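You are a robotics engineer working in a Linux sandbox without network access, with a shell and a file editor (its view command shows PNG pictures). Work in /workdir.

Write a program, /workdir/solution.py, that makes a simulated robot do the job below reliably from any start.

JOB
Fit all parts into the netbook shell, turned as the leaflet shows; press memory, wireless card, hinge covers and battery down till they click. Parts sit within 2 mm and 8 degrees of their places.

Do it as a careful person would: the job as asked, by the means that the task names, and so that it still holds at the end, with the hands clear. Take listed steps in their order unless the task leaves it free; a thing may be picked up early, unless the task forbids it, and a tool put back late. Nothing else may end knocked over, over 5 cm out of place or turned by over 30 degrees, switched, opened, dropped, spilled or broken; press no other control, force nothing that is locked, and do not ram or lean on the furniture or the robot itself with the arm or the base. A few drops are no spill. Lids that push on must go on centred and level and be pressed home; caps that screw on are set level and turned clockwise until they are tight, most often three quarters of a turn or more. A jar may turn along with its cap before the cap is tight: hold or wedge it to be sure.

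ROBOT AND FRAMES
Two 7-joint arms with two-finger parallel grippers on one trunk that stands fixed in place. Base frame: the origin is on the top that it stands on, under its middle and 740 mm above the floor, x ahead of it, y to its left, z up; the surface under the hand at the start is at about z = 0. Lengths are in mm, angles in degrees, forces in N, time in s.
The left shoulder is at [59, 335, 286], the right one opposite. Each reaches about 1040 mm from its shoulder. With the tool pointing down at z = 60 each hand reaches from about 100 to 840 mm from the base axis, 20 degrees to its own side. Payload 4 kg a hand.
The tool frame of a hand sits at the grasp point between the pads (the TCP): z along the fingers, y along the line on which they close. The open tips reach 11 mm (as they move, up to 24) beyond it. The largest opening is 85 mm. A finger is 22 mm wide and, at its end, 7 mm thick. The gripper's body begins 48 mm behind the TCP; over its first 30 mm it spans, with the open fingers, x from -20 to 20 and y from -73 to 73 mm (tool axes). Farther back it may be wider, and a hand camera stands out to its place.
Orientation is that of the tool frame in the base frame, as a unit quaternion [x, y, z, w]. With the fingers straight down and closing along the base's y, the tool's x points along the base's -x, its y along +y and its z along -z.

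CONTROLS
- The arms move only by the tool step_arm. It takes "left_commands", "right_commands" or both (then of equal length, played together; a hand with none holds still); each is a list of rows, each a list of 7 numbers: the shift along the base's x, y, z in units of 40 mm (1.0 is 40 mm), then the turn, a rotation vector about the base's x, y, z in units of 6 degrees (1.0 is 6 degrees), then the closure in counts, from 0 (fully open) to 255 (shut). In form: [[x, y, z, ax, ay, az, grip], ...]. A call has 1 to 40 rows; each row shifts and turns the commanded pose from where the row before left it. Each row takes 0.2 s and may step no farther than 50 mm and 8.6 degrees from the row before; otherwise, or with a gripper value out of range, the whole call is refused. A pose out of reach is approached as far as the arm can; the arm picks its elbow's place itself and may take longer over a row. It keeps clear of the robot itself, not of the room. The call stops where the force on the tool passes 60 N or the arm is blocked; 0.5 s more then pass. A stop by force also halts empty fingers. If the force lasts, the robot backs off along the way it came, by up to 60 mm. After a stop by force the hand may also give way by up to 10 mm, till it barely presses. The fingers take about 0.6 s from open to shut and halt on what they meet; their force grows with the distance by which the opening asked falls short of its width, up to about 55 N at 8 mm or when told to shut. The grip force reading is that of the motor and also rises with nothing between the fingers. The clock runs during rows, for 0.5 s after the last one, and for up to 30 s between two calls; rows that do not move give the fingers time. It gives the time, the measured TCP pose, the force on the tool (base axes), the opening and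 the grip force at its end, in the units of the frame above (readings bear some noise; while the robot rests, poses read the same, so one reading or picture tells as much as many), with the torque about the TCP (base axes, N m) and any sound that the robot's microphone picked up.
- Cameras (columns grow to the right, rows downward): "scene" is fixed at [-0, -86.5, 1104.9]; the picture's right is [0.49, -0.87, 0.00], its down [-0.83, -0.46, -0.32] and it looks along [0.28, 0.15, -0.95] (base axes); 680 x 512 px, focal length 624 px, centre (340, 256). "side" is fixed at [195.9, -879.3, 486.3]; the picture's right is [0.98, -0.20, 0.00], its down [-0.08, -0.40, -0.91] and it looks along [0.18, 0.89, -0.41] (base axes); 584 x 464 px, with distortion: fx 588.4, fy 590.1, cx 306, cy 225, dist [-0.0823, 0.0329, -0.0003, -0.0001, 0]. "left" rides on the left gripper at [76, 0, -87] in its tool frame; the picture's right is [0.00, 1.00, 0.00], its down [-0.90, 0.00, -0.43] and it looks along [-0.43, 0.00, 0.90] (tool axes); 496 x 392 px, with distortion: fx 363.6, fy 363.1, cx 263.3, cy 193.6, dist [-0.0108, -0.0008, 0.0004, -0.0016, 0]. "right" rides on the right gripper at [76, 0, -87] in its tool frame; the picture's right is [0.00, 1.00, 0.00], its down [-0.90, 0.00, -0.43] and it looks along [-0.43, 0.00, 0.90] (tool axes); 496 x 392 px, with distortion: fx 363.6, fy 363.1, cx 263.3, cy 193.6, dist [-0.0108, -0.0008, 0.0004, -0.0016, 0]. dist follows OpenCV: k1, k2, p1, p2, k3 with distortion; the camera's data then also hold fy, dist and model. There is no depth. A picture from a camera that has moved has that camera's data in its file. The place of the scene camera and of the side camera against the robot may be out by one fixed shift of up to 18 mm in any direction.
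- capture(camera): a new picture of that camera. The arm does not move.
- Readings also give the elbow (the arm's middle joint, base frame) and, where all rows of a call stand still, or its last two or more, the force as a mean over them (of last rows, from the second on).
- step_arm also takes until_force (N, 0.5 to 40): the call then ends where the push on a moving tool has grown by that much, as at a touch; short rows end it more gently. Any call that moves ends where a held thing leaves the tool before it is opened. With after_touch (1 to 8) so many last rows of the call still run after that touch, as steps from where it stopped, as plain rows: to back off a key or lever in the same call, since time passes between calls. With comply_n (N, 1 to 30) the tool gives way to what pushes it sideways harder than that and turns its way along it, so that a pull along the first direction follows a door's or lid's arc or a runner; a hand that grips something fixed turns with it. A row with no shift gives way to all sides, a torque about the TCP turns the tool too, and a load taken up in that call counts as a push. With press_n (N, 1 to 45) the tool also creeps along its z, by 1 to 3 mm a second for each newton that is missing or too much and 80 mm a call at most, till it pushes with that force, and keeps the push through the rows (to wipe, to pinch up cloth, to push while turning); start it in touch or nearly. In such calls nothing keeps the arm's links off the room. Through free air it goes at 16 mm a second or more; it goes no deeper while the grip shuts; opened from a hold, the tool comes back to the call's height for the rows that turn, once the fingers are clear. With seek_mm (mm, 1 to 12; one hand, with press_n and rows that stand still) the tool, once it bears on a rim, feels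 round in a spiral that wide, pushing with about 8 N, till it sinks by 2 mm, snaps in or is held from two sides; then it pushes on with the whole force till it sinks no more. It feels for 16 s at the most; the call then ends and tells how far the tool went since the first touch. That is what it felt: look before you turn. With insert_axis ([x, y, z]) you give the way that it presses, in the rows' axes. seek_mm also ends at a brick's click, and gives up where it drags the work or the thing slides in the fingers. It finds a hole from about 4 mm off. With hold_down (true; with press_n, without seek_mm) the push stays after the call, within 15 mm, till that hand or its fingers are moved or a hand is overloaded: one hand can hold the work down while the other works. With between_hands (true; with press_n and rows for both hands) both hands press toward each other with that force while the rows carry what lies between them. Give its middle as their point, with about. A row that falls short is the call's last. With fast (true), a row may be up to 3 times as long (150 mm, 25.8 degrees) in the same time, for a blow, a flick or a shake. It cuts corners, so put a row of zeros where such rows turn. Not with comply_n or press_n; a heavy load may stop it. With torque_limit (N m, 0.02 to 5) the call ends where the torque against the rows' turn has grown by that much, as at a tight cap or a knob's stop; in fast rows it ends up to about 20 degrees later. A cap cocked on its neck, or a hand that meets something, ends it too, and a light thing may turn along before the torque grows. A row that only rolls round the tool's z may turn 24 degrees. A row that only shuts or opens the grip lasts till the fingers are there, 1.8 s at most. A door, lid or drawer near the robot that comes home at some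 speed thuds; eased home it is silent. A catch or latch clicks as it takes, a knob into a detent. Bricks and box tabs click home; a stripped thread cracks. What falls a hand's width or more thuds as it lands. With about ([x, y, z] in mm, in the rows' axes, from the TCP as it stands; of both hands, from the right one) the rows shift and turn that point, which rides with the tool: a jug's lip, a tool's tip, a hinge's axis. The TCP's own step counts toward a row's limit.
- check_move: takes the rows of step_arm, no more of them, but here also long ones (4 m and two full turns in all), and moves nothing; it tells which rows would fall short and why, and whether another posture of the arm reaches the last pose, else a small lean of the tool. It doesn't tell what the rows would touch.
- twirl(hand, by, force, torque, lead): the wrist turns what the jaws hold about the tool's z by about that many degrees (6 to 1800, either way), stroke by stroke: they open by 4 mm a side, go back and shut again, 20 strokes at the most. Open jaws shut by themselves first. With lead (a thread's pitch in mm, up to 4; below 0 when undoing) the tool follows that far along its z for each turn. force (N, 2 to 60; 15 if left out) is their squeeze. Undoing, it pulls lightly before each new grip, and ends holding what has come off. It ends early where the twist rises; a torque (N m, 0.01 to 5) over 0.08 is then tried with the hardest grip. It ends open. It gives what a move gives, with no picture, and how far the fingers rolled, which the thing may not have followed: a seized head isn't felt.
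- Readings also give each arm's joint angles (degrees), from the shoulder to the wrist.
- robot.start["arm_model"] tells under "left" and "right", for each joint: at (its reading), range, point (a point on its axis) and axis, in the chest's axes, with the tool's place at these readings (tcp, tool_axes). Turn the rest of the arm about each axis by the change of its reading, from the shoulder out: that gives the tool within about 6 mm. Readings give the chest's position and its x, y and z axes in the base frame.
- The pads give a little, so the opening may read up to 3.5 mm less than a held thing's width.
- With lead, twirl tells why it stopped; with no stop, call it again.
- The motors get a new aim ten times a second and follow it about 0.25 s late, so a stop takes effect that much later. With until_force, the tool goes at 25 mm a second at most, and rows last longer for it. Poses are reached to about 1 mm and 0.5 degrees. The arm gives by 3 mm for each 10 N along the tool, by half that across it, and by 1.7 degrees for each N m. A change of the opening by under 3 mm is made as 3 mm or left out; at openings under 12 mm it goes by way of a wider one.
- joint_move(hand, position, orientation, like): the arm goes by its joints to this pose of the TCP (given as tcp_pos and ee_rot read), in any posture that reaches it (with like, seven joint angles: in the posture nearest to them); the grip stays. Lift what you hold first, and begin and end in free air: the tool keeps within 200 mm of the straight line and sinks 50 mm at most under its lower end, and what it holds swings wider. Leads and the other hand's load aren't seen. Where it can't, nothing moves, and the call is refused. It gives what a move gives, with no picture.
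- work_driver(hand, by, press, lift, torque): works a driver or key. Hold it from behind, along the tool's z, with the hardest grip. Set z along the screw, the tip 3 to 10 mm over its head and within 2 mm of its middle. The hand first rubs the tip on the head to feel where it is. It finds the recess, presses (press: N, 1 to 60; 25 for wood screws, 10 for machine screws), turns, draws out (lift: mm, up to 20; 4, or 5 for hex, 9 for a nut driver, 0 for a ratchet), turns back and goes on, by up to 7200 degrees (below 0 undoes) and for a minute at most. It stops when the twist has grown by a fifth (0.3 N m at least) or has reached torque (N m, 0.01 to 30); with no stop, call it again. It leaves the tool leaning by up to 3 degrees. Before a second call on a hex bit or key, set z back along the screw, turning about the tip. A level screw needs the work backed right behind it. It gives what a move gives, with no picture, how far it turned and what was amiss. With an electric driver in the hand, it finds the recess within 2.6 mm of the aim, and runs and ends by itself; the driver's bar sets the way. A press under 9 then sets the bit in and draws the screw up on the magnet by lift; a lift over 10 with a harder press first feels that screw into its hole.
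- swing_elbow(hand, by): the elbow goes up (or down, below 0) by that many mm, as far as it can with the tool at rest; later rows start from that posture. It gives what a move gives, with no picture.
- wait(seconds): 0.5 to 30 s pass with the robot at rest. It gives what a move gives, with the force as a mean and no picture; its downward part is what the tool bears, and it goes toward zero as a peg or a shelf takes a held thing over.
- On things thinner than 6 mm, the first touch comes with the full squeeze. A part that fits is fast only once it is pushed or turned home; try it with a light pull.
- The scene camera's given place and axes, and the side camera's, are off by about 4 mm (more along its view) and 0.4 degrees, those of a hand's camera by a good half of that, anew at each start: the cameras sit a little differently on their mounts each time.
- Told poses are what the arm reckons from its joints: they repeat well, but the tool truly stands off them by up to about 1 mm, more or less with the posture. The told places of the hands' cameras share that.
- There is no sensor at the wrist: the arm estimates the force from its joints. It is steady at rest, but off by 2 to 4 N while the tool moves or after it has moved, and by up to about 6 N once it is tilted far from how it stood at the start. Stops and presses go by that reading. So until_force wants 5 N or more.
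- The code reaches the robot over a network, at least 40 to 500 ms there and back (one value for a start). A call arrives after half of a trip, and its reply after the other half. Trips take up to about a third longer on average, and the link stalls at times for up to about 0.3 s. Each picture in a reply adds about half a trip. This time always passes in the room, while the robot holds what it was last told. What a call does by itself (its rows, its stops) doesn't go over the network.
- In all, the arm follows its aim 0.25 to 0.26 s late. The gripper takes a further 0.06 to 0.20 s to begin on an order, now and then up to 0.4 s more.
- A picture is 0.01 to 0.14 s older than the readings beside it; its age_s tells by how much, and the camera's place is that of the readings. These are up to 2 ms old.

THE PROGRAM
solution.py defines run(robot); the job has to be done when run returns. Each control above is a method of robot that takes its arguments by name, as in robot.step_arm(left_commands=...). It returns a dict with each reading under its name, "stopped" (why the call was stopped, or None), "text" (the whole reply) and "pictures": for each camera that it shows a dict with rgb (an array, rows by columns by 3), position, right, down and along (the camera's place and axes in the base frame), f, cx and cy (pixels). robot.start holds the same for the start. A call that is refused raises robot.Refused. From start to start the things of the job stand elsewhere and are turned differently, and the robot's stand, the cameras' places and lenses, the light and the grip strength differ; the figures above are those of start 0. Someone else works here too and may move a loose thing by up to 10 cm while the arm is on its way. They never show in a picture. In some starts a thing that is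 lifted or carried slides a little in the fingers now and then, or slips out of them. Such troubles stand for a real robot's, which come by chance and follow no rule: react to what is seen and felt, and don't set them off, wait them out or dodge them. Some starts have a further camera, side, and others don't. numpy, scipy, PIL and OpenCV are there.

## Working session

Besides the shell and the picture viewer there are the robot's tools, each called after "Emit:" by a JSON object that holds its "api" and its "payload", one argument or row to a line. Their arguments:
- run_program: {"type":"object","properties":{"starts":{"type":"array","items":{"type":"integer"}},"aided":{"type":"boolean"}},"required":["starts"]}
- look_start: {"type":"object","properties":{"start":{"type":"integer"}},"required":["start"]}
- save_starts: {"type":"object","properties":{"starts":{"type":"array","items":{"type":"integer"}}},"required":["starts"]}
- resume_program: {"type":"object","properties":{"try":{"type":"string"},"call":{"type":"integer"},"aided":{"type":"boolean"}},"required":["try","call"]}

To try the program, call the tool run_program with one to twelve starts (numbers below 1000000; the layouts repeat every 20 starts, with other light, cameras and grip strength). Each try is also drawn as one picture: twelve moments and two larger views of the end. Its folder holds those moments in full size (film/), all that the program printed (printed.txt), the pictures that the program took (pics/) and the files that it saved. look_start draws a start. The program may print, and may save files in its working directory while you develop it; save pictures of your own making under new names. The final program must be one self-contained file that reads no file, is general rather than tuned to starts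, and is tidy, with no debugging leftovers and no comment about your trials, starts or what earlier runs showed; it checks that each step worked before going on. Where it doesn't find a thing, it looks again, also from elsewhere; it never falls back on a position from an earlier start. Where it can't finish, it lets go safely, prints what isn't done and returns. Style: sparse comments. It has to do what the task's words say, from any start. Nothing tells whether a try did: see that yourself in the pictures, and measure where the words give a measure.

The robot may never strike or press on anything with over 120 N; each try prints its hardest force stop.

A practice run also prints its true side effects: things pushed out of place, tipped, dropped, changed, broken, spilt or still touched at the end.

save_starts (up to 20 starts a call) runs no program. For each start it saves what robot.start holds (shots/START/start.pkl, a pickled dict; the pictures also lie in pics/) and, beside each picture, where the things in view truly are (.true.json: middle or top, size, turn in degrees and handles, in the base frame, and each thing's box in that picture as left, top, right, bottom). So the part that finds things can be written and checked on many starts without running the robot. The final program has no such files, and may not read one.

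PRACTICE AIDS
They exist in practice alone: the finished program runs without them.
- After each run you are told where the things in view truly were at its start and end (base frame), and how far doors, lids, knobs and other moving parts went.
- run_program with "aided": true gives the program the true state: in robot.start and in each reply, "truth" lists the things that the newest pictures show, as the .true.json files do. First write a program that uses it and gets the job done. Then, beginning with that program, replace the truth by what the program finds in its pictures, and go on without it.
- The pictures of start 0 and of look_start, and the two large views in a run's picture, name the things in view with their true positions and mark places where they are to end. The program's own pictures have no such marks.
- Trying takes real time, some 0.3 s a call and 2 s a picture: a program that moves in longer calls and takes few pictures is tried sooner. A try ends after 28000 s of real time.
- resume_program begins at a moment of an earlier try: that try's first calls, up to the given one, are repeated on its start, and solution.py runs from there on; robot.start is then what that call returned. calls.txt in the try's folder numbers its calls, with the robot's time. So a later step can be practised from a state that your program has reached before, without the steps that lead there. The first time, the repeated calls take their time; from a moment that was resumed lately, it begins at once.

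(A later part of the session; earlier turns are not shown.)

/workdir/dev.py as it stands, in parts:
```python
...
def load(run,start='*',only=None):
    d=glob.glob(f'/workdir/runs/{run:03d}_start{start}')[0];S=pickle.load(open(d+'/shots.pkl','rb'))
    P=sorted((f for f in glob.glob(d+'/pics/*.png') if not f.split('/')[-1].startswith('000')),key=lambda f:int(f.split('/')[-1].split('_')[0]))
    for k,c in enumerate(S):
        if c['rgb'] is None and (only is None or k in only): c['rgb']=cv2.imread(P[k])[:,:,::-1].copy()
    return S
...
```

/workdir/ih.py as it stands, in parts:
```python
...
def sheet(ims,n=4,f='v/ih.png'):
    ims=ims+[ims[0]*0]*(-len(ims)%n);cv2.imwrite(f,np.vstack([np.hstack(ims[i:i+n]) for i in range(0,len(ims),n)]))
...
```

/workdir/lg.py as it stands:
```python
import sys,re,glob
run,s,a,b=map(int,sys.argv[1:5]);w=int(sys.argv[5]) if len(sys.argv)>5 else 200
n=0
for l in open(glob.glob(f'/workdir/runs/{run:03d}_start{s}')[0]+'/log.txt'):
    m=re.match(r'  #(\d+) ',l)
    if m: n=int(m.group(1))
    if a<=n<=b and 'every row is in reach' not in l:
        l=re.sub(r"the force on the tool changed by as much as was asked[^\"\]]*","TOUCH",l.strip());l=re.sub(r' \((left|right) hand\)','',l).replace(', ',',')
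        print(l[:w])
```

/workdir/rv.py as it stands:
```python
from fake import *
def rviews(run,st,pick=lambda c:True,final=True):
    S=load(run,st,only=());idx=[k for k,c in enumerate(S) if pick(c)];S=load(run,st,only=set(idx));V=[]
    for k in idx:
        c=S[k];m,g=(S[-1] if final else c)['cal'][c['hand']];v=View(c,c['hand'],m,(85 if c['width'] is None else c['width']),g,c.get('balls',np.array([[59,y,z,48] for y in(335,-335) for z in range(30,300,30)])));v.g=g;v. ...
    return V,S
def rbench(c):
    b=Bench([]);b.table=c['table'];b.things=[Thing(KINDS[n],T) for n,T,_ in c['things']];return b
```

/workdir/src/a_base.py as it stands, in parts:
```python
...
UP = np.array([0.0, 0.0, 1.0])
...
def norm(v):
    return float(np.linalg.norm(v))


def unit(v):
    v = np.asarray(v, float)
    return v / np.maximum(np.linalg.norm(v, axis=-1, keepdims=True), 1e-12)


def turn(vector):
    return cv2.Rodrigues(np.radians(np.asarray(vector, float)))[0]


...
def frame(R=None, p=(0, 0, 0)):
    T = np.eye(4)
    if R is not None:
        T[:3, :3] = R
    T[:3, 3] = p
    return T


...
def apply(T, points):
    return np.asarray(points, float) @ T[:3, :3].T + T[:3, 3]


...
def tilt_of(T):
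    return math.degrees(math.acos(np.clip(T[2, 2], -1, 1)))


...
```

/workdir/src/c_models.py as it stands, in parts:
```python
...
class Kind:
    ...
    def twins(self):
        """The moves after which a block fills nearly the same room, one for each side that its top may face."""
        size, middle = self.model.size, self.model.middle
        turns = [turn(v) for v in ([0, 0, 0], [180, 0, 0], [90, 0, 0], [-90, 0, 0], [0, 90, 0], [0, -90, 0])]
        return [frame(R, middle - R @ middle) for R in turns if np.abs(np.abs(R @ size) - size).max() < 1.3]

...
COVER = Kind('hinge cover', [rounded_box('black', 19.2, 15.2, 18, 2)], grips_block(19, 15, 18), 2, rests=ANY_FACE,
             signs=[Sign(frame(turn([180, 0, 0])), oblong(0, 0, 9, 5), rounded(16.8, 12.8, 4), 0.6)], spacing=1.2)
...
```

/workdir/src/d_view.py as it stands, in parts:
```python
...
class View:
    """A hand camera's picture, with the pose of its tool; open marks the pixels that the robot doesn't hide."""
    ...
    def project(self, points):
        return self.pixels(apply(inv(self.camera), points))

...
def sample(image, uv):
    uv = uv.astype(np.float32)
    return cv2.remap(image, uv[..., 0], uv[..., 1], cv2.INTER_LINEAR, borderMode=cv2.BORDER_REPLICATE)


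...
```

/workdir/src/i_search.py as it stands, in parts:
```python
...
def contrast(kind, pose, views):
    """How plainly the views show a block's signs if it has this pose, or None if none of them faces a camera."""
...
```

```bash
cd /workdir && cat brief.py at.py ih.py fin.py | head -70; python3 brief.py 16 39 760 960 | cut -c1-200
```

```text
# brief.py run start a b : compact log
import sys,re,subprocess
out=subprocess.run(['python','lg.py',*sys.argv[1:5],'400'],capture_output=True,text=True).stdout
for l in out.split('\n'):
    if l.startswith(('free','base','shell')) and len(sys.argv)<6: continue
    if re.match(r'#\d+ t\d+ (step|swin)',l):
        if 'TOUCH' not in l and 'heard' not in l and 'press_n' not in l and not re.search(r'step . 1 g',l): continue
        l=re.sub(r' q \[.*?\]| t\d+ step|\{.*?\}','',l);l=re.sub(r'\["stopped in row \d+: TOUCH"\]','TOUCH',l)
    l=re.sub(r'np.float64|array','',l);l=re.sub(r'(\.\d\d)\d+',r'\1',l);l=re.sub(r'\s+',' ',l)
    print(l[:135])
# at.py run start x y z radius pics... : crops round a point, with the things as known after the picture
from ih import *
def crops(run,st,P,R,ks,name=None,size=240):
    ims=[];S=load(run,st,only=set(ks))
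    for k in ks:
        c=S[k];m,g=c['cal'][c['hand']];v=View(c,c['hand'],m,(85 if c['width'] is None else c['width']),g)
        p=v.project(P);r=R*v.f[0]/norm(P-v.camera[:3,3]);f=size/2/r;A=np.array([[f,0,size/2-f*p[0]],[0,f,size/2-f*p[1]]])
        im=cv2.warpAffine(np.ascontiguousarray(v.rgb[:,:,::-1]),A,(size,size),flags=cv2.INTER_CUBIC)
        if name:
            later=next((d for d in S[k:] if d['tag']!=c['tag']),c) if c['tag'].startswith(('inspect','near')) else c
            Ts=[v.tool@c['hold'][0][1]] if c['hold'] and c['hold'][0][0]==name else [T for n,T,_ in later['things'] if n==name]
            for T in Ts:
                for uv in Outline(v,KINDS[name].model,T,3,own_fingers(v),most=3000).uv: cv2.circle(im,tuple((A@[*uv,1]).round().astype(int)),1,(255,0,255),-1)
        im=cv2.rotate(im,cv2.ROTATE_180);cv2.putText(im,f'{k} {c["tag"][:8]}',(3,14),0,.5,(0,255,255),1);ims.append(im)
    return ims
if __name__=='__main__':
    a=sys.argv;sheet(crops(int(a[1]),int(a[2]),np.array(a[3:6],float),float(a[6]),[int(k) for k in a[8:]],a[7] if a[7]!='-' else None),5)
import sys
from rv import *
def show(run,st,ks,crop=300,name=None,zoom=1.6):
    S=load(run,st,only=set(ks));out=[]
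    for k in ks:
        c=S[k];m,g=c['cal'][c['hand']];v=View(c,c['hand'],m,(85 if c['width'] is None else c['width']),g)
        if c['hold']: kind=KINDS[c['hold'][0][0]];T=v.tool@c['hold'][0][1]
        else:
            kind=KINDS[name];ts=[T for n,T,_ in c['things'] if n==name];T=min(ts,key=lambda T:norm(v.project(T[:3,3])-v.c))
        im=cv2.resize(np.clip(v.rgb*g*1.3,0,255).astype(np.uint8)[:,:,::-1],None,fx=6,fy=6,interpolation=cv2.INTER_CUBIC)
        o=Outline(v,kind.model,T,3,own_fingers(v),most=3000)
        for uv in o.uv: cv2.circle(im,tuple(((uv+.5)*6-.5).round().astype(int)),2,(0,255,0),-1)
        p=v.project(apply(T,kind.model.corners));cc=(p.min(0)+p.max(0))/2*6;r=(p.max(0)-p.min(0)).max()*3*zoom;f=crop/2/r
        im=cv2.warpAffine(im,np.array([[f,0,crop/2-f*cc[0]],[0,f,crop/2-f*cc[1]]]),(crop,crop),flags=cv2.INTER_AREA)
        im=cv2.rotate(im,cv2.ROTATE_180);cv2.putText(im,f'{st}/{k} {c["tag"][:8]}',(3,14),0,.5,(0,255,255),1);out.append(im)
    return out
def sheet(ims,n=4,f='v/ih.png'):
    ims=ims+[ims[0]*0]*(-len(ims)%n);cv2.imwrite(f,np.vstack([np.hstack(ims[i:i+n]) for i in range(0,len(ims),n)]))
if __name__=='__main__':
    sheet(show(int(sys.argv[1]),int(sys.argv[2]),[int(k) for k in sys.argv[4:]],name=sys.argv[3]))
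import sys,glob,cv2,numpy as np,re
run=sys.argv[1];ims=[]
for s in sys.argv[2:]:
    d=f'runs/{run}_start{s}'
    P=sorted((f for f in glob.glob(d+'/pics/*.png') if not f.split('/')[-1].startswith('000')),key=lambda f:int(f.split('/')[-1].split('_')[0]))
    ks=[int(m.group(1)) for m in (re.search(r'pic (\d+) \w+ review',l) for l in open(d+'/log.txt')) if m][-4:]
    ims.append(np.hstack([cv2.imread(P[k]) for k in ks[:3]]))
cv2.imwrite('v/fin.png',np.vstack(ims))
#761 pic 180 left pregrasp
touch up hinge s0.46 n893 [ 0.02 0.54 -0.07 -0.04 0.01 0.04]
touch up hinge s0.60 n193 [ 0.39 0.13 -0.71 0.04 0.01 0.43]
at grasp [ 0.34 -0.12 -0.54 -0.18 -0.29 -0.04]
#766 l 1 g250 [316.8,-229.2,42.4] F [-1.0,-1.6,-0.2] w 10.1 32.7
#767 l 1 g250 [316.8,-229.2,42.4] F [-1.1,-1.6,-0.4] w 10.1 33.3
#771 pic 181 left carry
in hand s0.59 n121 [ 0.53 0.73 0.02 -0.01 0.01 -0.15]
#773 pic 182 left hover
in hand s0.53 n126 [ 0.46 0.78 0.1 0.01 0.09 -0.18]
off [ 0.32 -0.1 -0.47] [0.41 0.21 0.56]
#775 pic 183 left hover
in hand s0.54 n128 [ 0.48 0.78 0.09 0.01 0.08 -0.2 ]
off [-0.03 0.26 0.18] [0.07 0.31 0.21]
down 2.08 [ 0.43 -0.37 2.08] [-2.5 -1.7 4.8]
#780 pic 184 left carry
in hand s0.62 n130 [ 0.57 0.8 -0.03 0. 0.04 -0.11]
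#782 pic 185 left hover
in hand s0.55 n119 [ 0.47 0.71 0.11 0.01 0.07 -0.16]
off [ 0.29 0.2 -0.89] [0.33 0.25 0.92]
#784 pic 186 left hover
in hand s0.55 n126 [ 0.47 0.75 0.07 0.01 0.09 -0.19]
off [ 0.2 -0.65 -0.14] [0.27 0.68 0.22]
#786 pic 187 left hover
in hand s0.57 n121 [ 0.46 0.74 0.1 0. 0.1 -0.17]
off [-0. 0.29 0.11] [0.06 0.34 0.18]
down 1.70 [ 0.2 -0.02 1.7 ] [-2.3 0.2 4.5]
#788 l 3 g250 [467.3,-164.0,43.2] F [3.2,-3.1,5.1] w 10.1 32.8 ['the left tool went since the first touch: [1.7,0.4,-2.6]']
sought -0.89 [ 1.9 0.38 -0.9 ] [ 3.2 -3.1 5.1]
#789 l 1 g250 [467.3,-164.0,43.2] F [3.2,-3.2,5.1] w 10.1 32.6
#790 l 1 g215 [467.4,-164.1,43.7] F [-1.1,-2.2,0.8] w 14.0 0.0
#791 l 1 g215 [467.4,-164.1,43.7] F [-0.7,-2.3,0.8] w 14.0 0.0
#795 pic 188 left check hinge
#798 pic 189 left check hinge
SITS NOT hinge s0.47 n399 [-0.11 0.29 2.1 -0.66 -1.08 0.07]
#801 pic 190 left check hinge
#805 pic 191 left check hinge
sits hinge s0.49 n771 [ 0.28 0.88 0.78 -0.14 -0.58 0.05]
==== FILL hinge cover
#808 pic 192 left inspect hinge cover
#812 pic 193 left inspect hinge cover
#815 pic 194 left inspect hinge cover
study hinge cover 3 ('hinge cover',([ 203.33,-346.05, 9.54]),0,'c0.68 e0.42 q1.04')
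#818 pic 195 left inspect hinge cover
signs [None,(0.03),(0.44),(0.23)]
touch up hinge cover s0.38 n474 [-0.42 0.98 -0.85 -0.01 0. 0.13]
PLAN hinge cover ('left',32,(2.9),19,4.0,0.0,'seat',([ 0. , 0. ,32.68]),0,0)
#822 pic 196 left pregrasp
touch up hinge cover s0.43 n613 [ 0.17 -0.08 0.14 -0.05 0.01 0.15]
touch up hinge cover s0.73 n138 [ 0.21 -0.29 0.49 -0.02 -0.01 0.07]
at grasp [-0.07 -0.43 0.24 0.1 -0.21 -0.09]
#825 l 1 g223 [202.5,-346.1,33.2] F [-0.4,-1.1,1.1] w 18.9 51.6
#826 l 1 g223 [202.5,-346.1,33.2] F [-0.5,-1.3,1.2] w 18.9 52.0
#830 pic 197 left carry
in hand s0.59 n61 [-0.13 0.3 -0.05 0.09 -0.03 0.19]
#832 pic 198 left hover
in hand s0.54 n62 [-0.15 0.32 -0.06 0.12 -0. 0.06]
off [ 0.8 -0.58 0.12] [0.81 0.62 0.16]
#834 pic 199 left hover
in hand s0.63 n57 [-0.06 0.29 -0.08 0.12 -0.03 0.16]
off [ 0.07 0.65 -0.27] [0.09 0.68 0.3 ]
#836 pic 200 left hover
in hand s0.60 n57 [ 0.04 0.26 -0.03 0.09 -0.02 0.11]
off [ 0.2 0.37 -0.52] [0.22 0.4 0.54]
down 0.57 [0.7 0.22 0.58] [-1.1 -0.3 1.2]
#838 l 1 g223 [466.7,63.7,48.3] F [-1.1,-0.4,1.1] w 18.9 52.5
#839 l 1 g188 [466.7,63.7,48.2] F [-1.2,-0.5,0.4] w 22.8 0.1
#840 l 1 g188 [466.8,63.6,48.3] F [-1.2,-0.5,0.2] w 22.8 0.0
#844 pic 201 left check hinge cover
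#847 pic 202 left check hinge cover
sits hinge cover s0.57 n267 [-0.3 -0.15 0.05 0.1 -0.15 -0.98]
==== FILL hinge cover
#852 pic 203 right inspect hinge cover
#855 pic 204 right inspect hinge cover
#858 pic 205 right inspect hinge cover
study hinge cover 3 ('hinge cover',([ 266.33,-427.29, 9.27]),90,'c0.56 e0.62 q1.09')
signs [(0.35),(0.95),None,(-0.07)]
touch up hinge cover s0.64 n372 [ 0.01 -0. 0. -0. -0.02 0.02]
PLAN hinge cover ('right',150,(32.2),18,4.0,0.0,([ 427.5 ,-218.5 , 17.24]),([24.75,-8.09, 9. ]),22,22)
#862 pic 206 right pregrasp
touch up hinge cover s0.63 n517 [-0.08 0.01 -0.02 -0.02 -0.02 0.02]
touch up hinge cover s0.70 n148 [-0.86 0.81 -0.03 0.01 -0. 0. ]
at grasp [-0.16 -0.83 -0.25 -0.16 -0.16 0.03]
#865 r 1 g226 [273.4,-426.3,33.7] F [0.4,-1.3,-1.1] w 17.5 39.9
#866 r 1 g226 [273.4,-426.3,33.7] F [0.2,-1.5,-0.9] w 17.5 40.2
#870 pic 207 right set down
in hand s0.72 n70 [ 0.12 0.15 0.03 -0.03 0.04 0.03]
#873 r 1 g226 [436.2,-227.0,41.8] F [-0.3,-0.7,0.9] w 17.5 40.0
#874 r 1 g191 [436.3,-226.9,40.7] F [-0.8,-0.2,-0.6] w 21.7 0.1
#875 r 1 g191 [436.3,-226.9,40.8] F [-0.7,-0.3,-0.5] w 21.7 0.0
#879 pic 208 right inspect hinge cover
#882 pic 209 right inspect hinge cover
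#885 pic 210 right inspect hinge cover
study hinge cover 3 ('hinge cover',([ 429.39,-227.65, 17.26]),90,'c0.74 e0.56 q1.25')
signs [(0.43),(0.31),None,(-0.07)]
touch up hinge cover s0.45 n368 [ 0.17 0.02 0.19 -0.04 0.02 0.1 ]
PLAN hinge cover ('right',64,(0.9),15,4.0,0.0,'seat',([ 0. , 0. ,32.47]),0,0)
#890 pic 211 right pregrasp
touch up hinge cover s0.47 n523 [ 0.06 -0.02 -0.01 -0.03 0.01 -0.01]
touch up hinge cover s0.58 n154 [ 0.45 -0.09 -0.96 0. -0.01 -0.19]
at grasp [-0.1 -0.28 0.27 -0.07 -0.18 -0.16]
#893 r 1 g235 [429.9,-226.1,40.3] F [-0.5,-2.2,0.8] w 14.7 37.1
#894 r 1 g235 [429.9,-226.0,40.3] F [-0.5,-2.0,0.7] w 14.7 36.6
#898 pic 212 right carry
in hand s0.59 n46 [ 0.45 -0.05 0.01 -0. -0. -0.01]
#900 pic 213 right hover
in hand s0.58 n45 [ 0.43 -0.04 0.02 -0. -0.01 -0. ]
off [-0.28 -0.09 0.15] [0.33 0.13 0.16]
#902 pic 214 right hover
in hand s0.57 n45 [ 0.44 -0.03 0.02 0. -0.01 -0.01]
off [ 0.59 -0.58 0.54] [0.61 0.62 0.57]
#904 pic 215 right hover
in hand s0.57 n45 [ 0.43 -0.04 0.01 -0. -0.01 -0.01]
off [-0.2 0.65 0.14] [0.23 0.7 0.19]
#906 pic 216 right hover
in hand s0.58 n45 [ 0.43 -0.04 0.01 -0. -0.01 -0.01]
off [-0. 0.05 -0.28] [0.07 0.12 0.31]
#907 r 9 g235 [466.2,-161.8,61.3] F [-0.6,-0.8,1.8] w 14.7 36.9 TOUCH
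#908 r 9 g235 [466.3,-161.8,61.3] F [-0.6,-1.4,1.8] w 14.7 37.0 TOUCH
down 14.42 [ 0.2 -0.08 14.42] [-0.6 -1.4 1.8]
#912 pic 217 right carry
in hand s0.59 n46 [ 0.44 -0.04 0.01 0. -0.01 -0.03]
#914 pic 218 right hover
in hand s0.58 n45 [ 0.43 -0.04 0.01 0. -0.01 -0.02]
off [-0.3 -0.2 0.25] [0.33 0.26 0.31]
#916 pic 219 right hover
in hand s0.58 n45 [ 0.43 -0.04 0.01 0. -0.01 -0.02]
off [-0.3 0.44 -0.06] [0.33 0.47 0.09]
#918 pic 220 right hover
in hand s0.58 n45 [ 0.43 -0.03 0.01 0. -0.01 -0.02]
off [ 0.23 -0.02 0.04] [0.3 0.05 0.08]
#919 r 10 g235 [467.1,-161.4,61.3] F [0.2,-0.5,1.5] w 14.7 37.3 TOUCH
#920 r 9 g235 [466.8,-161.5,61.3] F [0.1,-0.8,1.3] w 14.7 37.3 TOUCH
down 14.44 [ 0.64 0.18 14.44] [ 0.1 -0.8 1.3]
#921 r 3 g235 [466.4,-159.2,60.9] F [-2.9,-0.5,7.5] w 14.7 36.5 ['the right tool went since the first touch: [-0.3,2.3,0.0]']
sought 14.04 [ 0.24 2.48 14.04] [-2.9 -0.5 7.5]
#925 pic 221 right carry
in hand s0.54 n45 [ 0.46 -0.03 -0. -0. -0.02 -0.01]
#927 pic 222 right hover
in hand s0.59 n45 [ 0.43 -0.02 -0.01 0. -0.02 -0.01]
off [-0.01 0.16 0.51] [0.07 0.26 0.59]
#928 r 10 g235 [467.2,-161.8,61.3] F [-1.2,-0.3,1.6] w 14.7 36.8 TOUCH
#929 r 9 g235 [467.3,-161.8,61.3] F [-0.8,-0.1,1.1] w 14.7 36.8 TOUCH
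down 14.00 [ 0.53 0.18 14. ] [-0.8 -0.1 1.1]
#930 r 3 g235 [466.8,-159.3,61.2] F [-2.9,-0.2,7.4] w 14.7 37.1 ['the right tool went since the first touch: [-0.4,2.5,0.0]']
sought 13.90 [ 0.03 2.68 13.9 ] [-2.9 -0.2 7.4]
PUT ASIDE
#935 pic 223 right set down
in hand s0.61 n45 [ 0.4 -0.03 -0.09 -0. -0.06 0.02]
#938 r 1 g235 [428.7,-227.0,40.1] F [0.2,0.0,3.9] w 14.7 36.6
#939 r 1 g200 [428.6,-227.0,39.0] F [0.8,0.1,0.8] w 18.5 0.1
#940 r 1 g200 [428.7,-227.0,39.2] F [0.8,0.0,1.0] w 18.5 0.1
#944 pic 224 right inspect hinge cover
#947 pic 225 right inspect hinge cover
#950 pic 226 right inspect hinge cover
study hinge cover 3 ('hinge cover',([ 428.83,-228.09, 17.38]),90,'c0.71 e0.52 q1.18')
signs [(0.36),(0.26),None,(-0.06)]
touch up hinge cover s0.43 n363 [ 0.35 -0.02 0.3 -0.02 0.03 0.54]
PLAN hinge cover ('right',96,(0.9),15,4.0,0.0,'seat',([ 0. , 0. ,32.47]),0,0)
#954 pic 227 right pregrasp
touch up hinge cover s0.45 n515 [-0.16 -0.05 0.02 -0.02 0.03 -0.27]
touch up hinge cover s0.57 n154 [-0.82 -0.03 -0.75 -0.01 0.01 -0.52]
at grasp [ 0.39 0.19 0.02 -0.11 0.24 0.16]
#957 r 1 g235 [429.0,-227.5,40.7] F [-1.9,1.1,0.4] w 14.7 38.2
#958 r 1 g235 [429.0,-227.5,40.7] F [-2.1,1.0,0.3] w 14.7 37.7
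```

```bash
cd /workdir && cat > at2.py <<'EOF'
# at2.py run start x y z radius pics : brightened crops
from ih import *
def crops(run,st,P,R,ks,size=220,gamma=.5):
    ims=[];S=load(run,st,only=set(ks))
    for k in ks:
        c=S[k];m,g=c['cal'][c['hand']];v=View(c,c['hand'],m,(85 if c['width'] is None else c['width']),g)
        p=v.project(P);r=R*v.f[0]/norm(P-v.camera[:3,3]);f=size/2/r;A=np.array([[f,0,size/2-f*p[0]],[0,f,size/2-f*p[1]]])
        im=cv2.warpAffine((255*np.clip(v.rgb[:,:,::-1]/170,0,1)**gamma).astype(np.uint8),A,(size,size),flags=cv2.INTER_CUBIC)
        im=cv2.rotate(im,cv2.ROTATE_180);cv2.putText(im,f'{st}/{k} {c["tag"][:8]}',(3,14),0,.5,(0,0,255),1);ims.append(im)
    return ims
if __name__=='__main__':
    a=sys.argv;sheet(crops(int(a[1]),int(a[2]),np.array(a[3:6],float),float(a[6]),[int(k) for k in a[7:]]),5)
EOF
python3 - <<'EOF'
from at2 import *
sheet(crops(16,39,np.array([203.3,-346,9.5]),20,[192,193,194,195,196])+crops(16,39,np.array([266.3,-427.3,9.3]),20,[203,204,205,206])+crops(16,39,np.array([429.4,-227.6,17.3]),20,[208,209,210,211,224,225,226]),4)
EOF
grep -h -A0 -E "^(signs|study hinge cover|PLAN hinge cover)" runs/016_start39/log.txt | sed -e 's/np.float64//g' -e 's/\(\.[0-9][0-9]\)[0-9]*/\1/g' | tail -32 | cut -c1-150
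```

```text
PLAN hinge cover ('right', 31, (3.3), 19, 4.0, 0.0, 'seat', array([ 0.  ,  4.8 , 33.13]), 11, 11)
--
study hinge cover 3 ('hinge cover', array([ 429.44, -226.89,   17.33]), 90, 'c0.73 e0.50 q1.18')
signs [(0.31), (0.45), None, (-0.05)]
--
PLAN hinge cover ('right', 65, (3.4), 15, 4.0, 0.0, 'seat', array([ 4.9 ,  0.  , 33.62]), 11, 11)
--
study hinge cover 3 ('hinge cover', array([ 429.05, -224.94,   17.56]), 90, 'c0.69 e0.53 q1.17')
signs [(0.54), (0.32), None, (-0.05)]
--
PLAN hinge cover ('right', 32, (0.9), 19, 4.0, 0.0, 'seat', array([ 0.  ,  0.  , 32.36]), 0, 0)
--
study hinge cover 3 ('hinge cover', array([ 429.02, -224.76,   17.45]), 90, 'c0.73 e0.53 q1.21')
signs [(0.26), (0.41), None, (-0.07)]
--
PLAN hinge cover ('right', 127, (3.4), 15, 4.0, 0.0, 'seat', array([ 4.9 ,  0.  , 33.62]), 11, 11)
--
study hinge cover 3 ('hinge cover', array([ 429.82, -225.84,   17.43]), 90, 'c0.71 e0.57 q1.22')
signs [(0.26), (0.57), None, (-0.04)]
--
PLAN hinge cover ('right', 97, (4.1), 15, 4.0, 0.0, 'seat', array([-4.9 ,  0.  , 33.62]), 11, 11)
--
study hinge cover 3 ('hinge cover', array([ 431.65, -226.41,   18.16]), 90, 'c0.66 e0.43 q1.03')
--
signs [(0.66), (0.22), None, (-0.00)]
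--
PLAN hinge cover ('right', 69, (12.1), 15, 4.0, 0.0, array([ 497.5 , -229.26,    9.12]), array([22.67,  0.  , 24.15]), 34, 45)
--
study hinge cover 3 ('hinge cover', array([ 497.66, -228.82,   16.64]), 0, 'c0.72 e0.49 q1.21')
signs [None, (-0.03), (0.19), (0.32)]
--
PLAN hinge cover ('right', 96, (0.7), 15, 4.0, 0.0, 'seat', array([ 0.  ,  0.  , 32.47]), 0, 0)
```

View /workdir/v/ih.png

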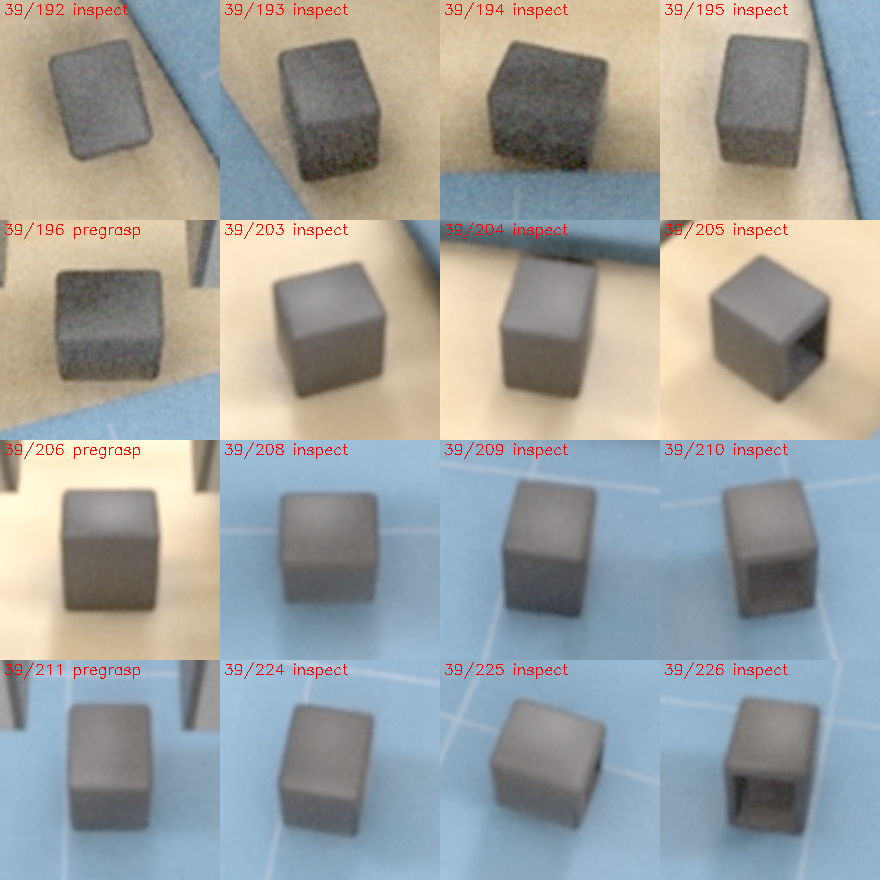

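```bash
cd /workdir && export OMP_NUM_THREADS=1 OPENBLAS_NUM_THREADS=1; cat > c1.py <<'EOF'
# collects inspections of covers: views + final pose
from rv import *
D=[]
for d in sorted(glob.glob('runs/01[456]_start*')):
    run,st=int(d[5:8]),int(d.split('start')[1]);S=load(run,st,only=());groups=[]
    for k,c in enumerate(S):
        if c['tag']=='inspect hinge cover':
            if groups and groups[-1][-1]==k-1: groups[-1].append(k)
            else: groups.append([k])
    S=load(run,st,only={k for g in groups for k in g})
    for g in groups:
        if g[-1]+1>=len(S) or S[g[-1]+1]['tag'] not in('pregrasp','own view'): continue
        V=[View(S[k],S[k]['hand'],S[k]['cal'][S[k]['hand']][0],S[k]['width'],S[k]['cal'][S[k]['hand']][1]) for k in g]
        T=min((T for n,T,s in S[g[-1]+1]['things'] if n=='hinge cover' and not s),key=lambda T:norm(V[0].project(T[:3,3])-V[0].c))
        D.append((run,st,g,T,[S[k] for k in g]))
pickle.dump(D,open('v/covers.pkl','wb'));print(len(D),[(r,s,g[0]) for r,s,g,T,_ in D if tilt_of(T)>30])
EOF
python3 c1.py
```

```text
78 [(14, 0, 221), (14, 2, 351), (14, 2, 356), (15, 15, 202), (15, 5, 179), (15, 5, 184), (16, 13, 180), (16, 39, 203), (16, 39, 368)]
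```

```bash
cd /workdir && export OMP_NUM_THREADS=1 OPENBLAS_NUM_THREADS=1; cat > c2.py <<'EOF'
from rv import *
from ih import sheet
D=pickle.load(open('v/covers.pkl','rb'));F=[]
for run,st,g,T,C in D:
    V=[View(c,c['hand'],c['cal'][c['hand']][0],c['width'],c['cal'][c['hand']][1]) for c in C]
    for t,tw in enumerate(COVER.twins()):
        P=T@tw@frame(turn([180,0,0]))
        for k,v in zip(g,V):
            facing=unit(v.camera[:3,3]-P[:3,3])@P[:3,2]
            if facing>.33 and P[2,2]<.7:
                # face frame with y up
                up=unit(UP-P[2,2]*P[:3,2]);r=np.cross(up,P[:3,2]);a,b=np.meshgrid(np.linspace(-12,12,49),np.linspace(12,-12,49))
                im=sample(v.image,v.project(P[:3,3]+a[...,None]*r+b[...,None]*up)).mean(-1)
                F.append((run,st,k,t,facing,im,abs(P[2,0])>.7,contrast(COVER,T@tw,[v])))
pickle.dump(F,open('v/faces.pkl','wb'));print(len(F))
G=sorted(F,key=lambda f:-(f[7] or 0))[:96];ims=[]
for f in G:
    im=cv2.cvtColor(cv2.resize(np.clip(f[5]/np.median(f[5][12:37,12:37])*110,0,255).astype(np.uint8),(98,98)),cv2.COLOR_GRAY2BGR)
    cv2.putText(im,'%d/%d %.2f'%(f[1],f[2],f[7] or 0),(1,10),0,.35,(0,0,255),1);ims.append(im)
sheet(ims,12)
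EOF
python3 c2.py
```

```text
158
```

View /workdir/v/ih.png

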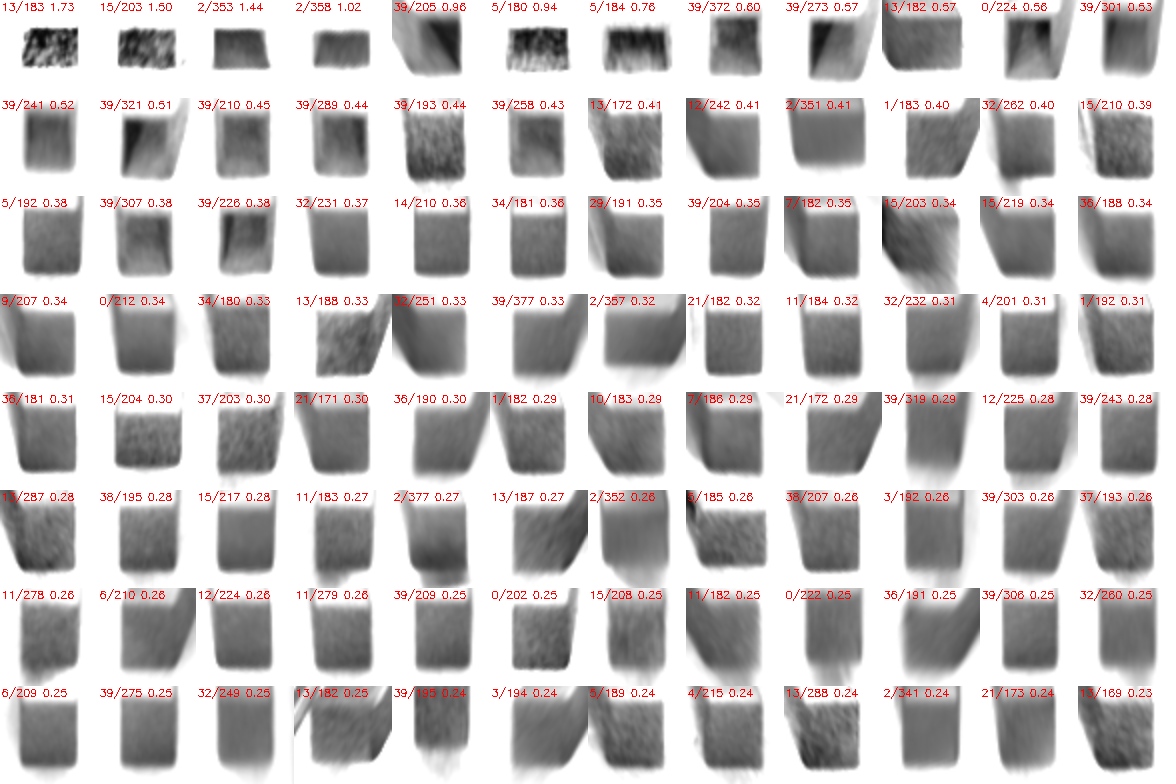

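```bash
cd /workdir && export OMP_NUM_THREADS=1 OPENBLAS_NUM_THREADS=1; cat > c3.py <<'EOF'
from rv import *
D=pickle.load(open('v/covers.pkl','rb'))
OPEN={(13,183),(15,203),(2,353),(2,358),(39,205),(5,180),(5,184),(39,372),(39,273),(0,224),(39,301),(39,241),(39,321),(39,210),(39,289),(39,258),(39,307),(39,226)}
R=[]
for run,st,g,T,C in D:
    V=[View(c,c['hand'],c['cal'][c['hand']][0],c['width'],c['cal'][c['hand']][1]) for c in C]
    for t,tw in enumerate(COVER.twins()):
        P=T@tw@frame(turn([180,0,0]))
        for k,v in zip(g,V):
            facing=unit(v.camera[:3,3]-P[:3,3])@P[:3,2]
            if facing>.33:
                c=contrast(COVER,T@tw,[v]) or 0;R.append((st,k,P,v,facing,(st,k) in OPEN and c>.36 and P[2,2]<.7,c))
def per(w,d,cw,cd,n=6):
    s=np.linspace(-1,1,n)
    return np.vstack([np.c_[s*cw,np.full(n,i*d)] for i in(-1,1)]+[np.c_[np.full(n,i*w),s*cd] for i in(-1,1)])
lab=np.array([r[5] for r in R]);print(lab.sum(),len(lab))
for rim in(.8,1.1,1.4):
  for ins in(3.2,4,5):
    L=[]
    for st,k,P,v,f,o,c in R:
        pts=[per(9.6-i,7.6-i,5,3) for i in(rim,ins)]
        a,b=(sample(v.image,v.project(apply(P,np.c_[p,np.zeros(len(p))]))[None])[0].mean(-1) for p in pts)
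        L.append(np.log((a+5)/(b+5)))
    L=np.array(L);Ls=np.sort(L,1);S4=np.sort(L.reshape(-1,4,6).mean(2),1)
    for name,x in(('median',np.median(L,1)),('trim',Ls[:,6:18].mean(1)),('side2',S4[:,1]),('side23',S4[:,1:3].mean(1))):
        print(rim,ins,name,'open',np.sort(x[lab])[:4],'plain',np.sort(x[~lab])[-5:])
EOF
python3 c3.py
```

```text
18 424
0.8 3.2 median open [0.42 0.53 0.53 0.55] plain [0.62 0.62 0.65 0.68 0.7 ]
0.8 3.2 trim open [0.42 0.56 0.57 0.59] plain [0.62 0.63 0.64 0.68 0.68]
0.8 3.2 side2 open [0.33 0.47 0.48 0.48] plain [0.56 0.56 0.58 0.59 0.6 ]
0.8 3.2 side23 open [0.41 0.59 0.59 0.59] plain [0.63 0.63 0.65 0.68 0.69]
0.8 4 median open [0.48 0.55 0.55 0.59] plain [0.66 0.67 0.69 0.72 0.76]
0.8 4 trim open [0.48 0.58 0.59 0.63] plain [0.65 0.67 0.69 0.7  0.72]
0.8 4 side2 open [0.46 0.5  0.51 0.52] plain [0.6  0.6  0.62 0.63 0.65]
0.8 4 side23 open [0.49 0.6  0.61 0.63] plain [0.66 0.67 0.69 0.72 0.73]
0.8 5 median open [0.55 0.56 0.61 0.65] plain [0.7  0.7  0.71 0.72 0.75]
0.8 5 trim open [0.56 0.58 0.64 0.66] plain [0.68 0.69 0.71 0.71 0.75]
0.8 5 side2 open [0.49 0.54 0.54 0.59] plain [0.62 0.63 0.64 0.65 0.66]
0.8 5 side23 open [0.57 0.61 0.66 0.68] plain [0.69 0.69 0.71 0.73 0.75]
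1.1 3.2 median open [0.37 0.43 0.44 0.47] plain [0.48 0.52 0.53 0.56 0.6 ]
1.1 3.2 trim open [0.36 0.45 0.51 0.51] plain [0.5  0.52 0.53 0.53 0.58]
1.1 3.2 side2 open [0.28 0.4  0.41 0.41] plain [0.44 0.45 0.46 0.47 0.47]
1.1 3.2 side23 open [0.35 0.47 0.52 0.53] plain [0.51 0.52 0.53 0.55 0.59]
1.1 4 median open [0.41 0.48 0.49 0.5 ] plain [0.55 0.55 0.57 0.6  0.6 ]
1.1 4 trim open [0.43 0.5  0.51 0.55] plain [0.53 0.56 0.57 0.58 0.59]
1.1 4 side2 open [0.43 0.43 0.44 0.49] plain [0.46 0.48 0.5  0.5  0.51]
1.1 4 side23 open [0.45 0.51 0.55 0.56] plain [0.53 0.56 0.57 0.59 0.61]
1.1 5 median open [0.47 0.49 0.52 0.54] plain [0.56 0.57 0.58 0.62 0.63]
1.1 5 trim open [0.5  0.51 0.54 0.57] plain [0.53 0.54 0.6  0.6  0.61]
1.1 5 side2 open [0.43 0.46 0.47 0.47] plain [0.49 0.5  0.51 0.52 0.53]
1.1 5 side23 open [0.53 0.54 0.54 0.61] plain [0.54 0.55 0.6  0.63 0.63]
1.4 3.2 median open [0.31 0.36 0.36 0.41] plain [0.37 0.38 0.39 0.42 0.42]
1.4 3.2 trim open [0.31 0.37 0.43 0.43] plain [0.34 0.39 0.4  0.41 0.44]
1.4 3.2 side2 open [0.26 0.3  0.33 0.35] plain [0.29 0.29 0.3  0.38 0.38]
1.4 3.2 side23 open [0.31 0.39 0.45 0.45] plain [0.34 0.39 0.41 0.41 0.43]
1.4 4 median open [0.38 0.41 0.41 0.43] plain [0.43 0.43 0.43 0.43 0.44]
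1.4 4 trim open [0.39 0.44 0.44 0.45] plain [0.38 0.42 0.43 0.43 0.45]
1.4 4 side2 open [0.33 0.35 0.39 0.42] plain [0.33 0.33 0.34 0.42 0.43]
1.4 4 side23 open [0.4  0.44 0.48 0.48] plain [0.38 0.41 0.43 0.43 0.46]
1.4 5 median open [0.4  0.42 0.44 0.45] plain [0.44 0.44 0.45 0.46 0.46]
1.4 5 trim open [0.44 0.45 0.45 0.47] plain [0.42 0.43 0.44 0.45 0.47]
1.4 5 side2 open [0.33 0.37 0.37 0.38] plain [0.35 0.36 0.41 0.42 0.46]
1.4 5 side23 open [0.4  0.42 0.48 0.48] plain [0.43 0.43 0.45 0.45 0.47]
```

```bash
cd /workdir && export OMP_NUM_THREADS=1 OPENBLAS_NUM_THREADS=1; cat >> c3.py <<'EOF'
print()
for name,idx in(('plain side',[i for i,r in enumerate(R) if not r[5] and r[2][2,2]<.7]),('top',[i for i,r in enumerate(R) if r[2][2,2]>=.7]),('open',np.flatnonzero(lab))):
    pr=[]
    for i in idx:
        st,k,P,v,f,o,c=R[i];s=np.arange(0,9.1,.5)
        if abs(P[2,0])>.7: pts=[np.c_[np.full(len(s),h),j*s] for j in(-1,1) for h in(-2,0,2)]
        else: pts=[np.c_[j*(s+2),np.full(len(s),h)] for j in(-1,1) for h in(-2,0,2)]
        x=np.log(sample(v.image,v.project(apply(P,np.dstack([pts,np.zeros((6,len(s)))])))).mean(-1)+5).reshape(2,3,-1).mean(1)
        pr.append(x-x[:,:4].mean())
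    pr=np.array(pr).reshape(-1,len(s));print(name,len(idx));print(s-7.6)
    for q in(10,50,90): print(np.percentile(pr,q,axis=0))
x=np.median(L,1)
for i in np.argsort(-x)[:40]: print(R[i][:2],'%.2f %.2f'%(R[i][4],R[i][2][2,2]),R[i][5],'%.2f'%x[i],end=' | ')
EOF
python3 c3.py | tail -17
```

```text
plain side 140
[-7.6 -7.1 -6.6 -6.1 -5.6 -5.1 -4.6 -4.1 -3.6 -3.1 -2.6 -2.1 -1.6 -1.1 -0.6 -0.1  0.4  0.9  1.4]
[-0.01 -0.02 -0.03 -0.04 -0.04 -0.05 -0.06 -0.06 -0.06 -0.06 -0.07 -0.08 -0.09 -0.1  -0.1  -0.09 -0.06  0.01  0.1 ]
[-0.   -0.    0.    0.    0.    0.01  0.01  0.01  0.01  0.02  0.03  0.03  0.05  0.1   0.34  0.66  0.8   0.9   0.95]
[0.02 0.02 0.03 0.04 0.06 0.07 0.09 0.1  0.11 0.13 0.14 0.17 0.3  0.63 0.99 1.26 1.39 1.42 1.44]
top 266
[-7.6 -7.1 -6.6 -6.1 -5.6 -5.1 -4.6 -4.1 -3.6 -3.1 -2.6 -2.1 -1.6 -1.1 -0.6 -0.1  0.4  0.9  1.4]
[-0.04 -0.06 -0.07 -0.09 -0.1  -0.12 -0.14 -0.16 -0.18 -0.19 -0.21 -0.24 -0.28 -0.33 -0.44 -0.56 -0.65 -0.72 -0.77]
[ 0.01  0.   -0.   -0.01 -0.02 -0.02 -0.03 -0.04 -0.04 -0.05 -0.06 -0.05 -0.03  0.    0.06  0.19  0.28  0.33  0.37]
[0.06 0.06 0.07 0.07 0.08 0.09 0.09 0.09 0.09 0.1  0.1  0.13 0.21 0.46 0.69 0.81 0.83 0.85 0.87]
open 18
[-7.6 -7.1 -6.6 -6.1 -5.6 -5.1 -4.6 -4.1 -3.6 -3.1 -2.6 -2.1 -1.6 -1.1 -0.6 -0.1  0.4  0.9  1.4]
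[-0.02 -0.06 -0.08 -0.09 -0.16 -0.22 -0.27 -0.25 -0.27 -0.32 -0.18  0.07  0.28  0.27  0.38  0.52  0.65  0.77  0.92]
[ 0.    0.    0.   -0.01  0.01  0.   -0.02 -0.03 -0.02  0.01  0.16  0.26  0.46  0.68  0.98  1.19  1.34  1.37  1.41]
[0.04 0.06 0.07 0.08 0.07 0.09 0.08 0.1  0.13 0.33 0.59 0.95 1.34 1.47 1.64 1.89 2.12 2.4  2.54]
(13, 183) 0.58 -0.00 True 1.57 | (2, 353) 0.55 0.00 True 1.16 | (15, 203) 0.46 0.00 True 1.13 | (5, 184) 0.40 0.00 True 1.00 | (5, 180) 0.60 0.00 True 0.99 | (2, 358) 0.36 0.01 True 0.97 | (39, 205) 0.39 0.00 True 0.91 | (39, 372) 0.60 -0.00 True 0.66 | (39, 258) 0.58 -0.00 True 0.53 | (0, 224) 0.54 -0.00 True 0.52 | (39, 289) 0.57 -0.00 True 0.51 | (39, 210) 0.59 -0.00 True 0.50 | (39, 307) 0.58 0.00 True 0.49 | (39, 321) 0.55 0.00 True 0.47 | (29, 191) 0.51 0.00 False 0.46 | (12, 242) 0.46 0.00 False 0.46 | (1, 183) 0.47 -0.00 False 0.45 | (39, 273) 0.54 -0.00 True 0.45 | (39, 193) 0.60 -0.00 False 0.44 | (13, 182) 0.40 0.00 False 0.44 | (39, 226) 0.60 -0.00 True 0.44 | (13, 172) 0.48 0.00 False 0.43 | (39, 241) 0.37 0.00 True 0.42 | (36, 188) 0.52 -0.00 False 0.42 | (9, 207) 0.51 0.01 False 0.41 | (7, 182) 0.53 -0.00 False 0.40 | (39, 301) 0.34 -0.00 True 0.40 | (39, 377) 0.50 0.00 False 0.37 | (13, 188) 0.50 -0.00 False 0.37 | (32, 251) 0.40 0.00 False 0.37 | (6, 210) 0.48 0.00 False 0.36 | (32, 262) 0.56 0.00 False 0.36 | (15, 219) 0.50 0.00 False 0.36 | (2, 357) 0.44 -0.01 False 0.35 | (13, 187) 0.36 0.00 False 0.35 | (36, 190) 0.53 -0.00 False 0.34 | (21, 172) 0.47 -0.00 False 0.34 | (39, 303) 0.55 0.00 False 0.33 | (0, 202) 0.58 0.00 False 0.33 | (13, 287) 0.48 -0.00 False 0.32 | 
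```

```bash
cd /workdir && export OMP_NUM_THREADS=1 OPENBLAS_NUM_THREADS=1; sed -e 's/for rim in(.8,1.1,1.4)/for rim in(1.7,2.0,2.3)/' -e 's/for ins in(3.2,4,5)/for ins in(3.6,4.3,5)/' -e '/^print()/,$d' c3.py > c4.py; python3 c4.py
```

```text
18 424
1.7 3.6 median open [0.29 0.34 0.34 0.36] plain [0.26 0.27 0.32 0.32 0.34]
1.7 3.6 trim open [0.3  0.34 0.36 0.36] plain [0.25 0.26 0.26 0.29 0.33]
1.7 3.6 side2 open [0.23 0.26 0.31 0.34] plain [0.17 0.19 0.22 0.22 0.25]
1.7 3.6 side23 open [0.31 0.35 0.36 0.37] plain [0.25 0.26 0.27 0.29 0.34]
1.7 4.3 median open [0.36 0.36 0.36 0.37] plain [0.29 0.31 0.31 0.35 0.36]
1.7 4.3 trim open [0.36 0.37 0.37 0.38] plain [0.28 0.28 0.3  0.32 0.33]
1.7 4.3 side2 open [0.26 0.28 0.3  0.33] plain [0.2  0.2  0.24 0.26 0.28]
1.7 4.3 side23 open [0.33 0.33 0.36 0.39] plain [0.27 0.28 0.31 0.33 0.35]
1.7 5 median open [0.32 0.34 0.36 0.36] plain [0.3  0.3  0.3  0.35 0.37]
1.7 5 trim open [0.35 0.36 0.38 0.39] plain [0.29 0.29 0.3  0.3  0.35]
1.7 5 side2 open [0.21 0.28 0.3  0.3 ] plain [0.23 0.26 0.26 0.29 0.31]
1.7 5 side23 open [0.28 0.31 0.34 0.39] plain [0.29 0.3  0.32 0.32 0.35]
2.0 3.6 median open [0.25 0.25 0.27 0.28] plain [0.17 0.2  0.21 0.21 0.24]
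2.0 3.6 trim open [0.26 0.27 0.28 0.28] plain [0.17 0.18 0.2  0.2  0.21]
2.0 3.6 side2 open [0.18 0.2  0.22 0.23] plain [0.1  0.11 0.13 0.15 0.15]
2.0 3.6 side23 open [0.25 0.25 0.26 0.27] plain [0.17 0.18 0.2  0.2  0.21]
2.0 4.3 median open [0.26 0.27 0.28 0.29] plain [0.19 0.2  0.22 0.26 0.27]
2.0 4.3 trim open [0.27 0.29 0.29 0.3 ] plain [0.19 0.19 0.2  0.22 0.23]
2.0 4.3 side2 open [0.18 0.22 0.22 0.23] plain [0.13 0.14 0.16 0.17 0.18]
2.0 4.3 side23 open [0.22 0.24 0.26 0.27] plain [0.19 0.21 0.22 0.23 0.23]
2.0 5 median open [0.26 0.26 0.27 0.28] plain [0.21 0.22 0.22 0.25 0.29]
2.0 5 trim open [0.26 0.26 0.28 0.3 ] plain [0.2  0.21 0.22 0.22 0.25]
2.0 5 side2 open [0.16 0.16 0.17 0.22] plain [0.17 0.19 0.2  0.21 0.21]
2.0 5 side23 open [0.22 0.22 0.23 0.25] plain [0.21 0.22 0.22 0.22 0.25]
2.3 3.6 median open [0.17 0.17 0.18 0.19] plain [0.12 0.12 0.14 0.14 0.17]
2.3 3.6 trim open [0.19 0.19 0.19 0.19] plain [0.11 0.11 0.12 0.13 0.14]
2.3 3.6 side2 open [0.12 0.15 0.15 0.16] plain [0.08 0.08 0.08 0.08 0.08]
2.3 3.6 side23 open [0.14 0.17 0.17 0.18] plain [0.1  0.11 0.12 0.13 0.15]
2.3 4.3 median open [0.18 0.18 0.2  0.2 ] plain [0.13 0.14 0.15 0.17 0.19]
2.3 4.3 trim open [0.17 0.18 0.2  0.21] plain [0.14 0.14 0.14 0.16 0.17]
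2.3 4.3 side2 open [0.09 0.1  0.12 0.13] plain [0.11 0.11 0.11 0.12 0.13]
2.3 4.3 side23 open [0.13 0.13 0.16 0.17] plain [0.14 0.14 0.15 0.16 0.17]
2.3 5 median open [0.15 0.17 0.18 0.19] plain [0.14 0.14 0.14 0.16 0.21]
2.3 5 trim open [0.15 0.16 0.19 0.2 ] plain [0.15 0.15 0.15 0.16 0.19]
2.3 5 side2 open [0.08 0.12 0.12 0.13] plain [0.14 0.14 0.14 0.14 0.15]
2.3 5 side23 open [0.13 0.14 0.15 0.16] plain [0.15 0.15 0.16 0.16 0.19]
```

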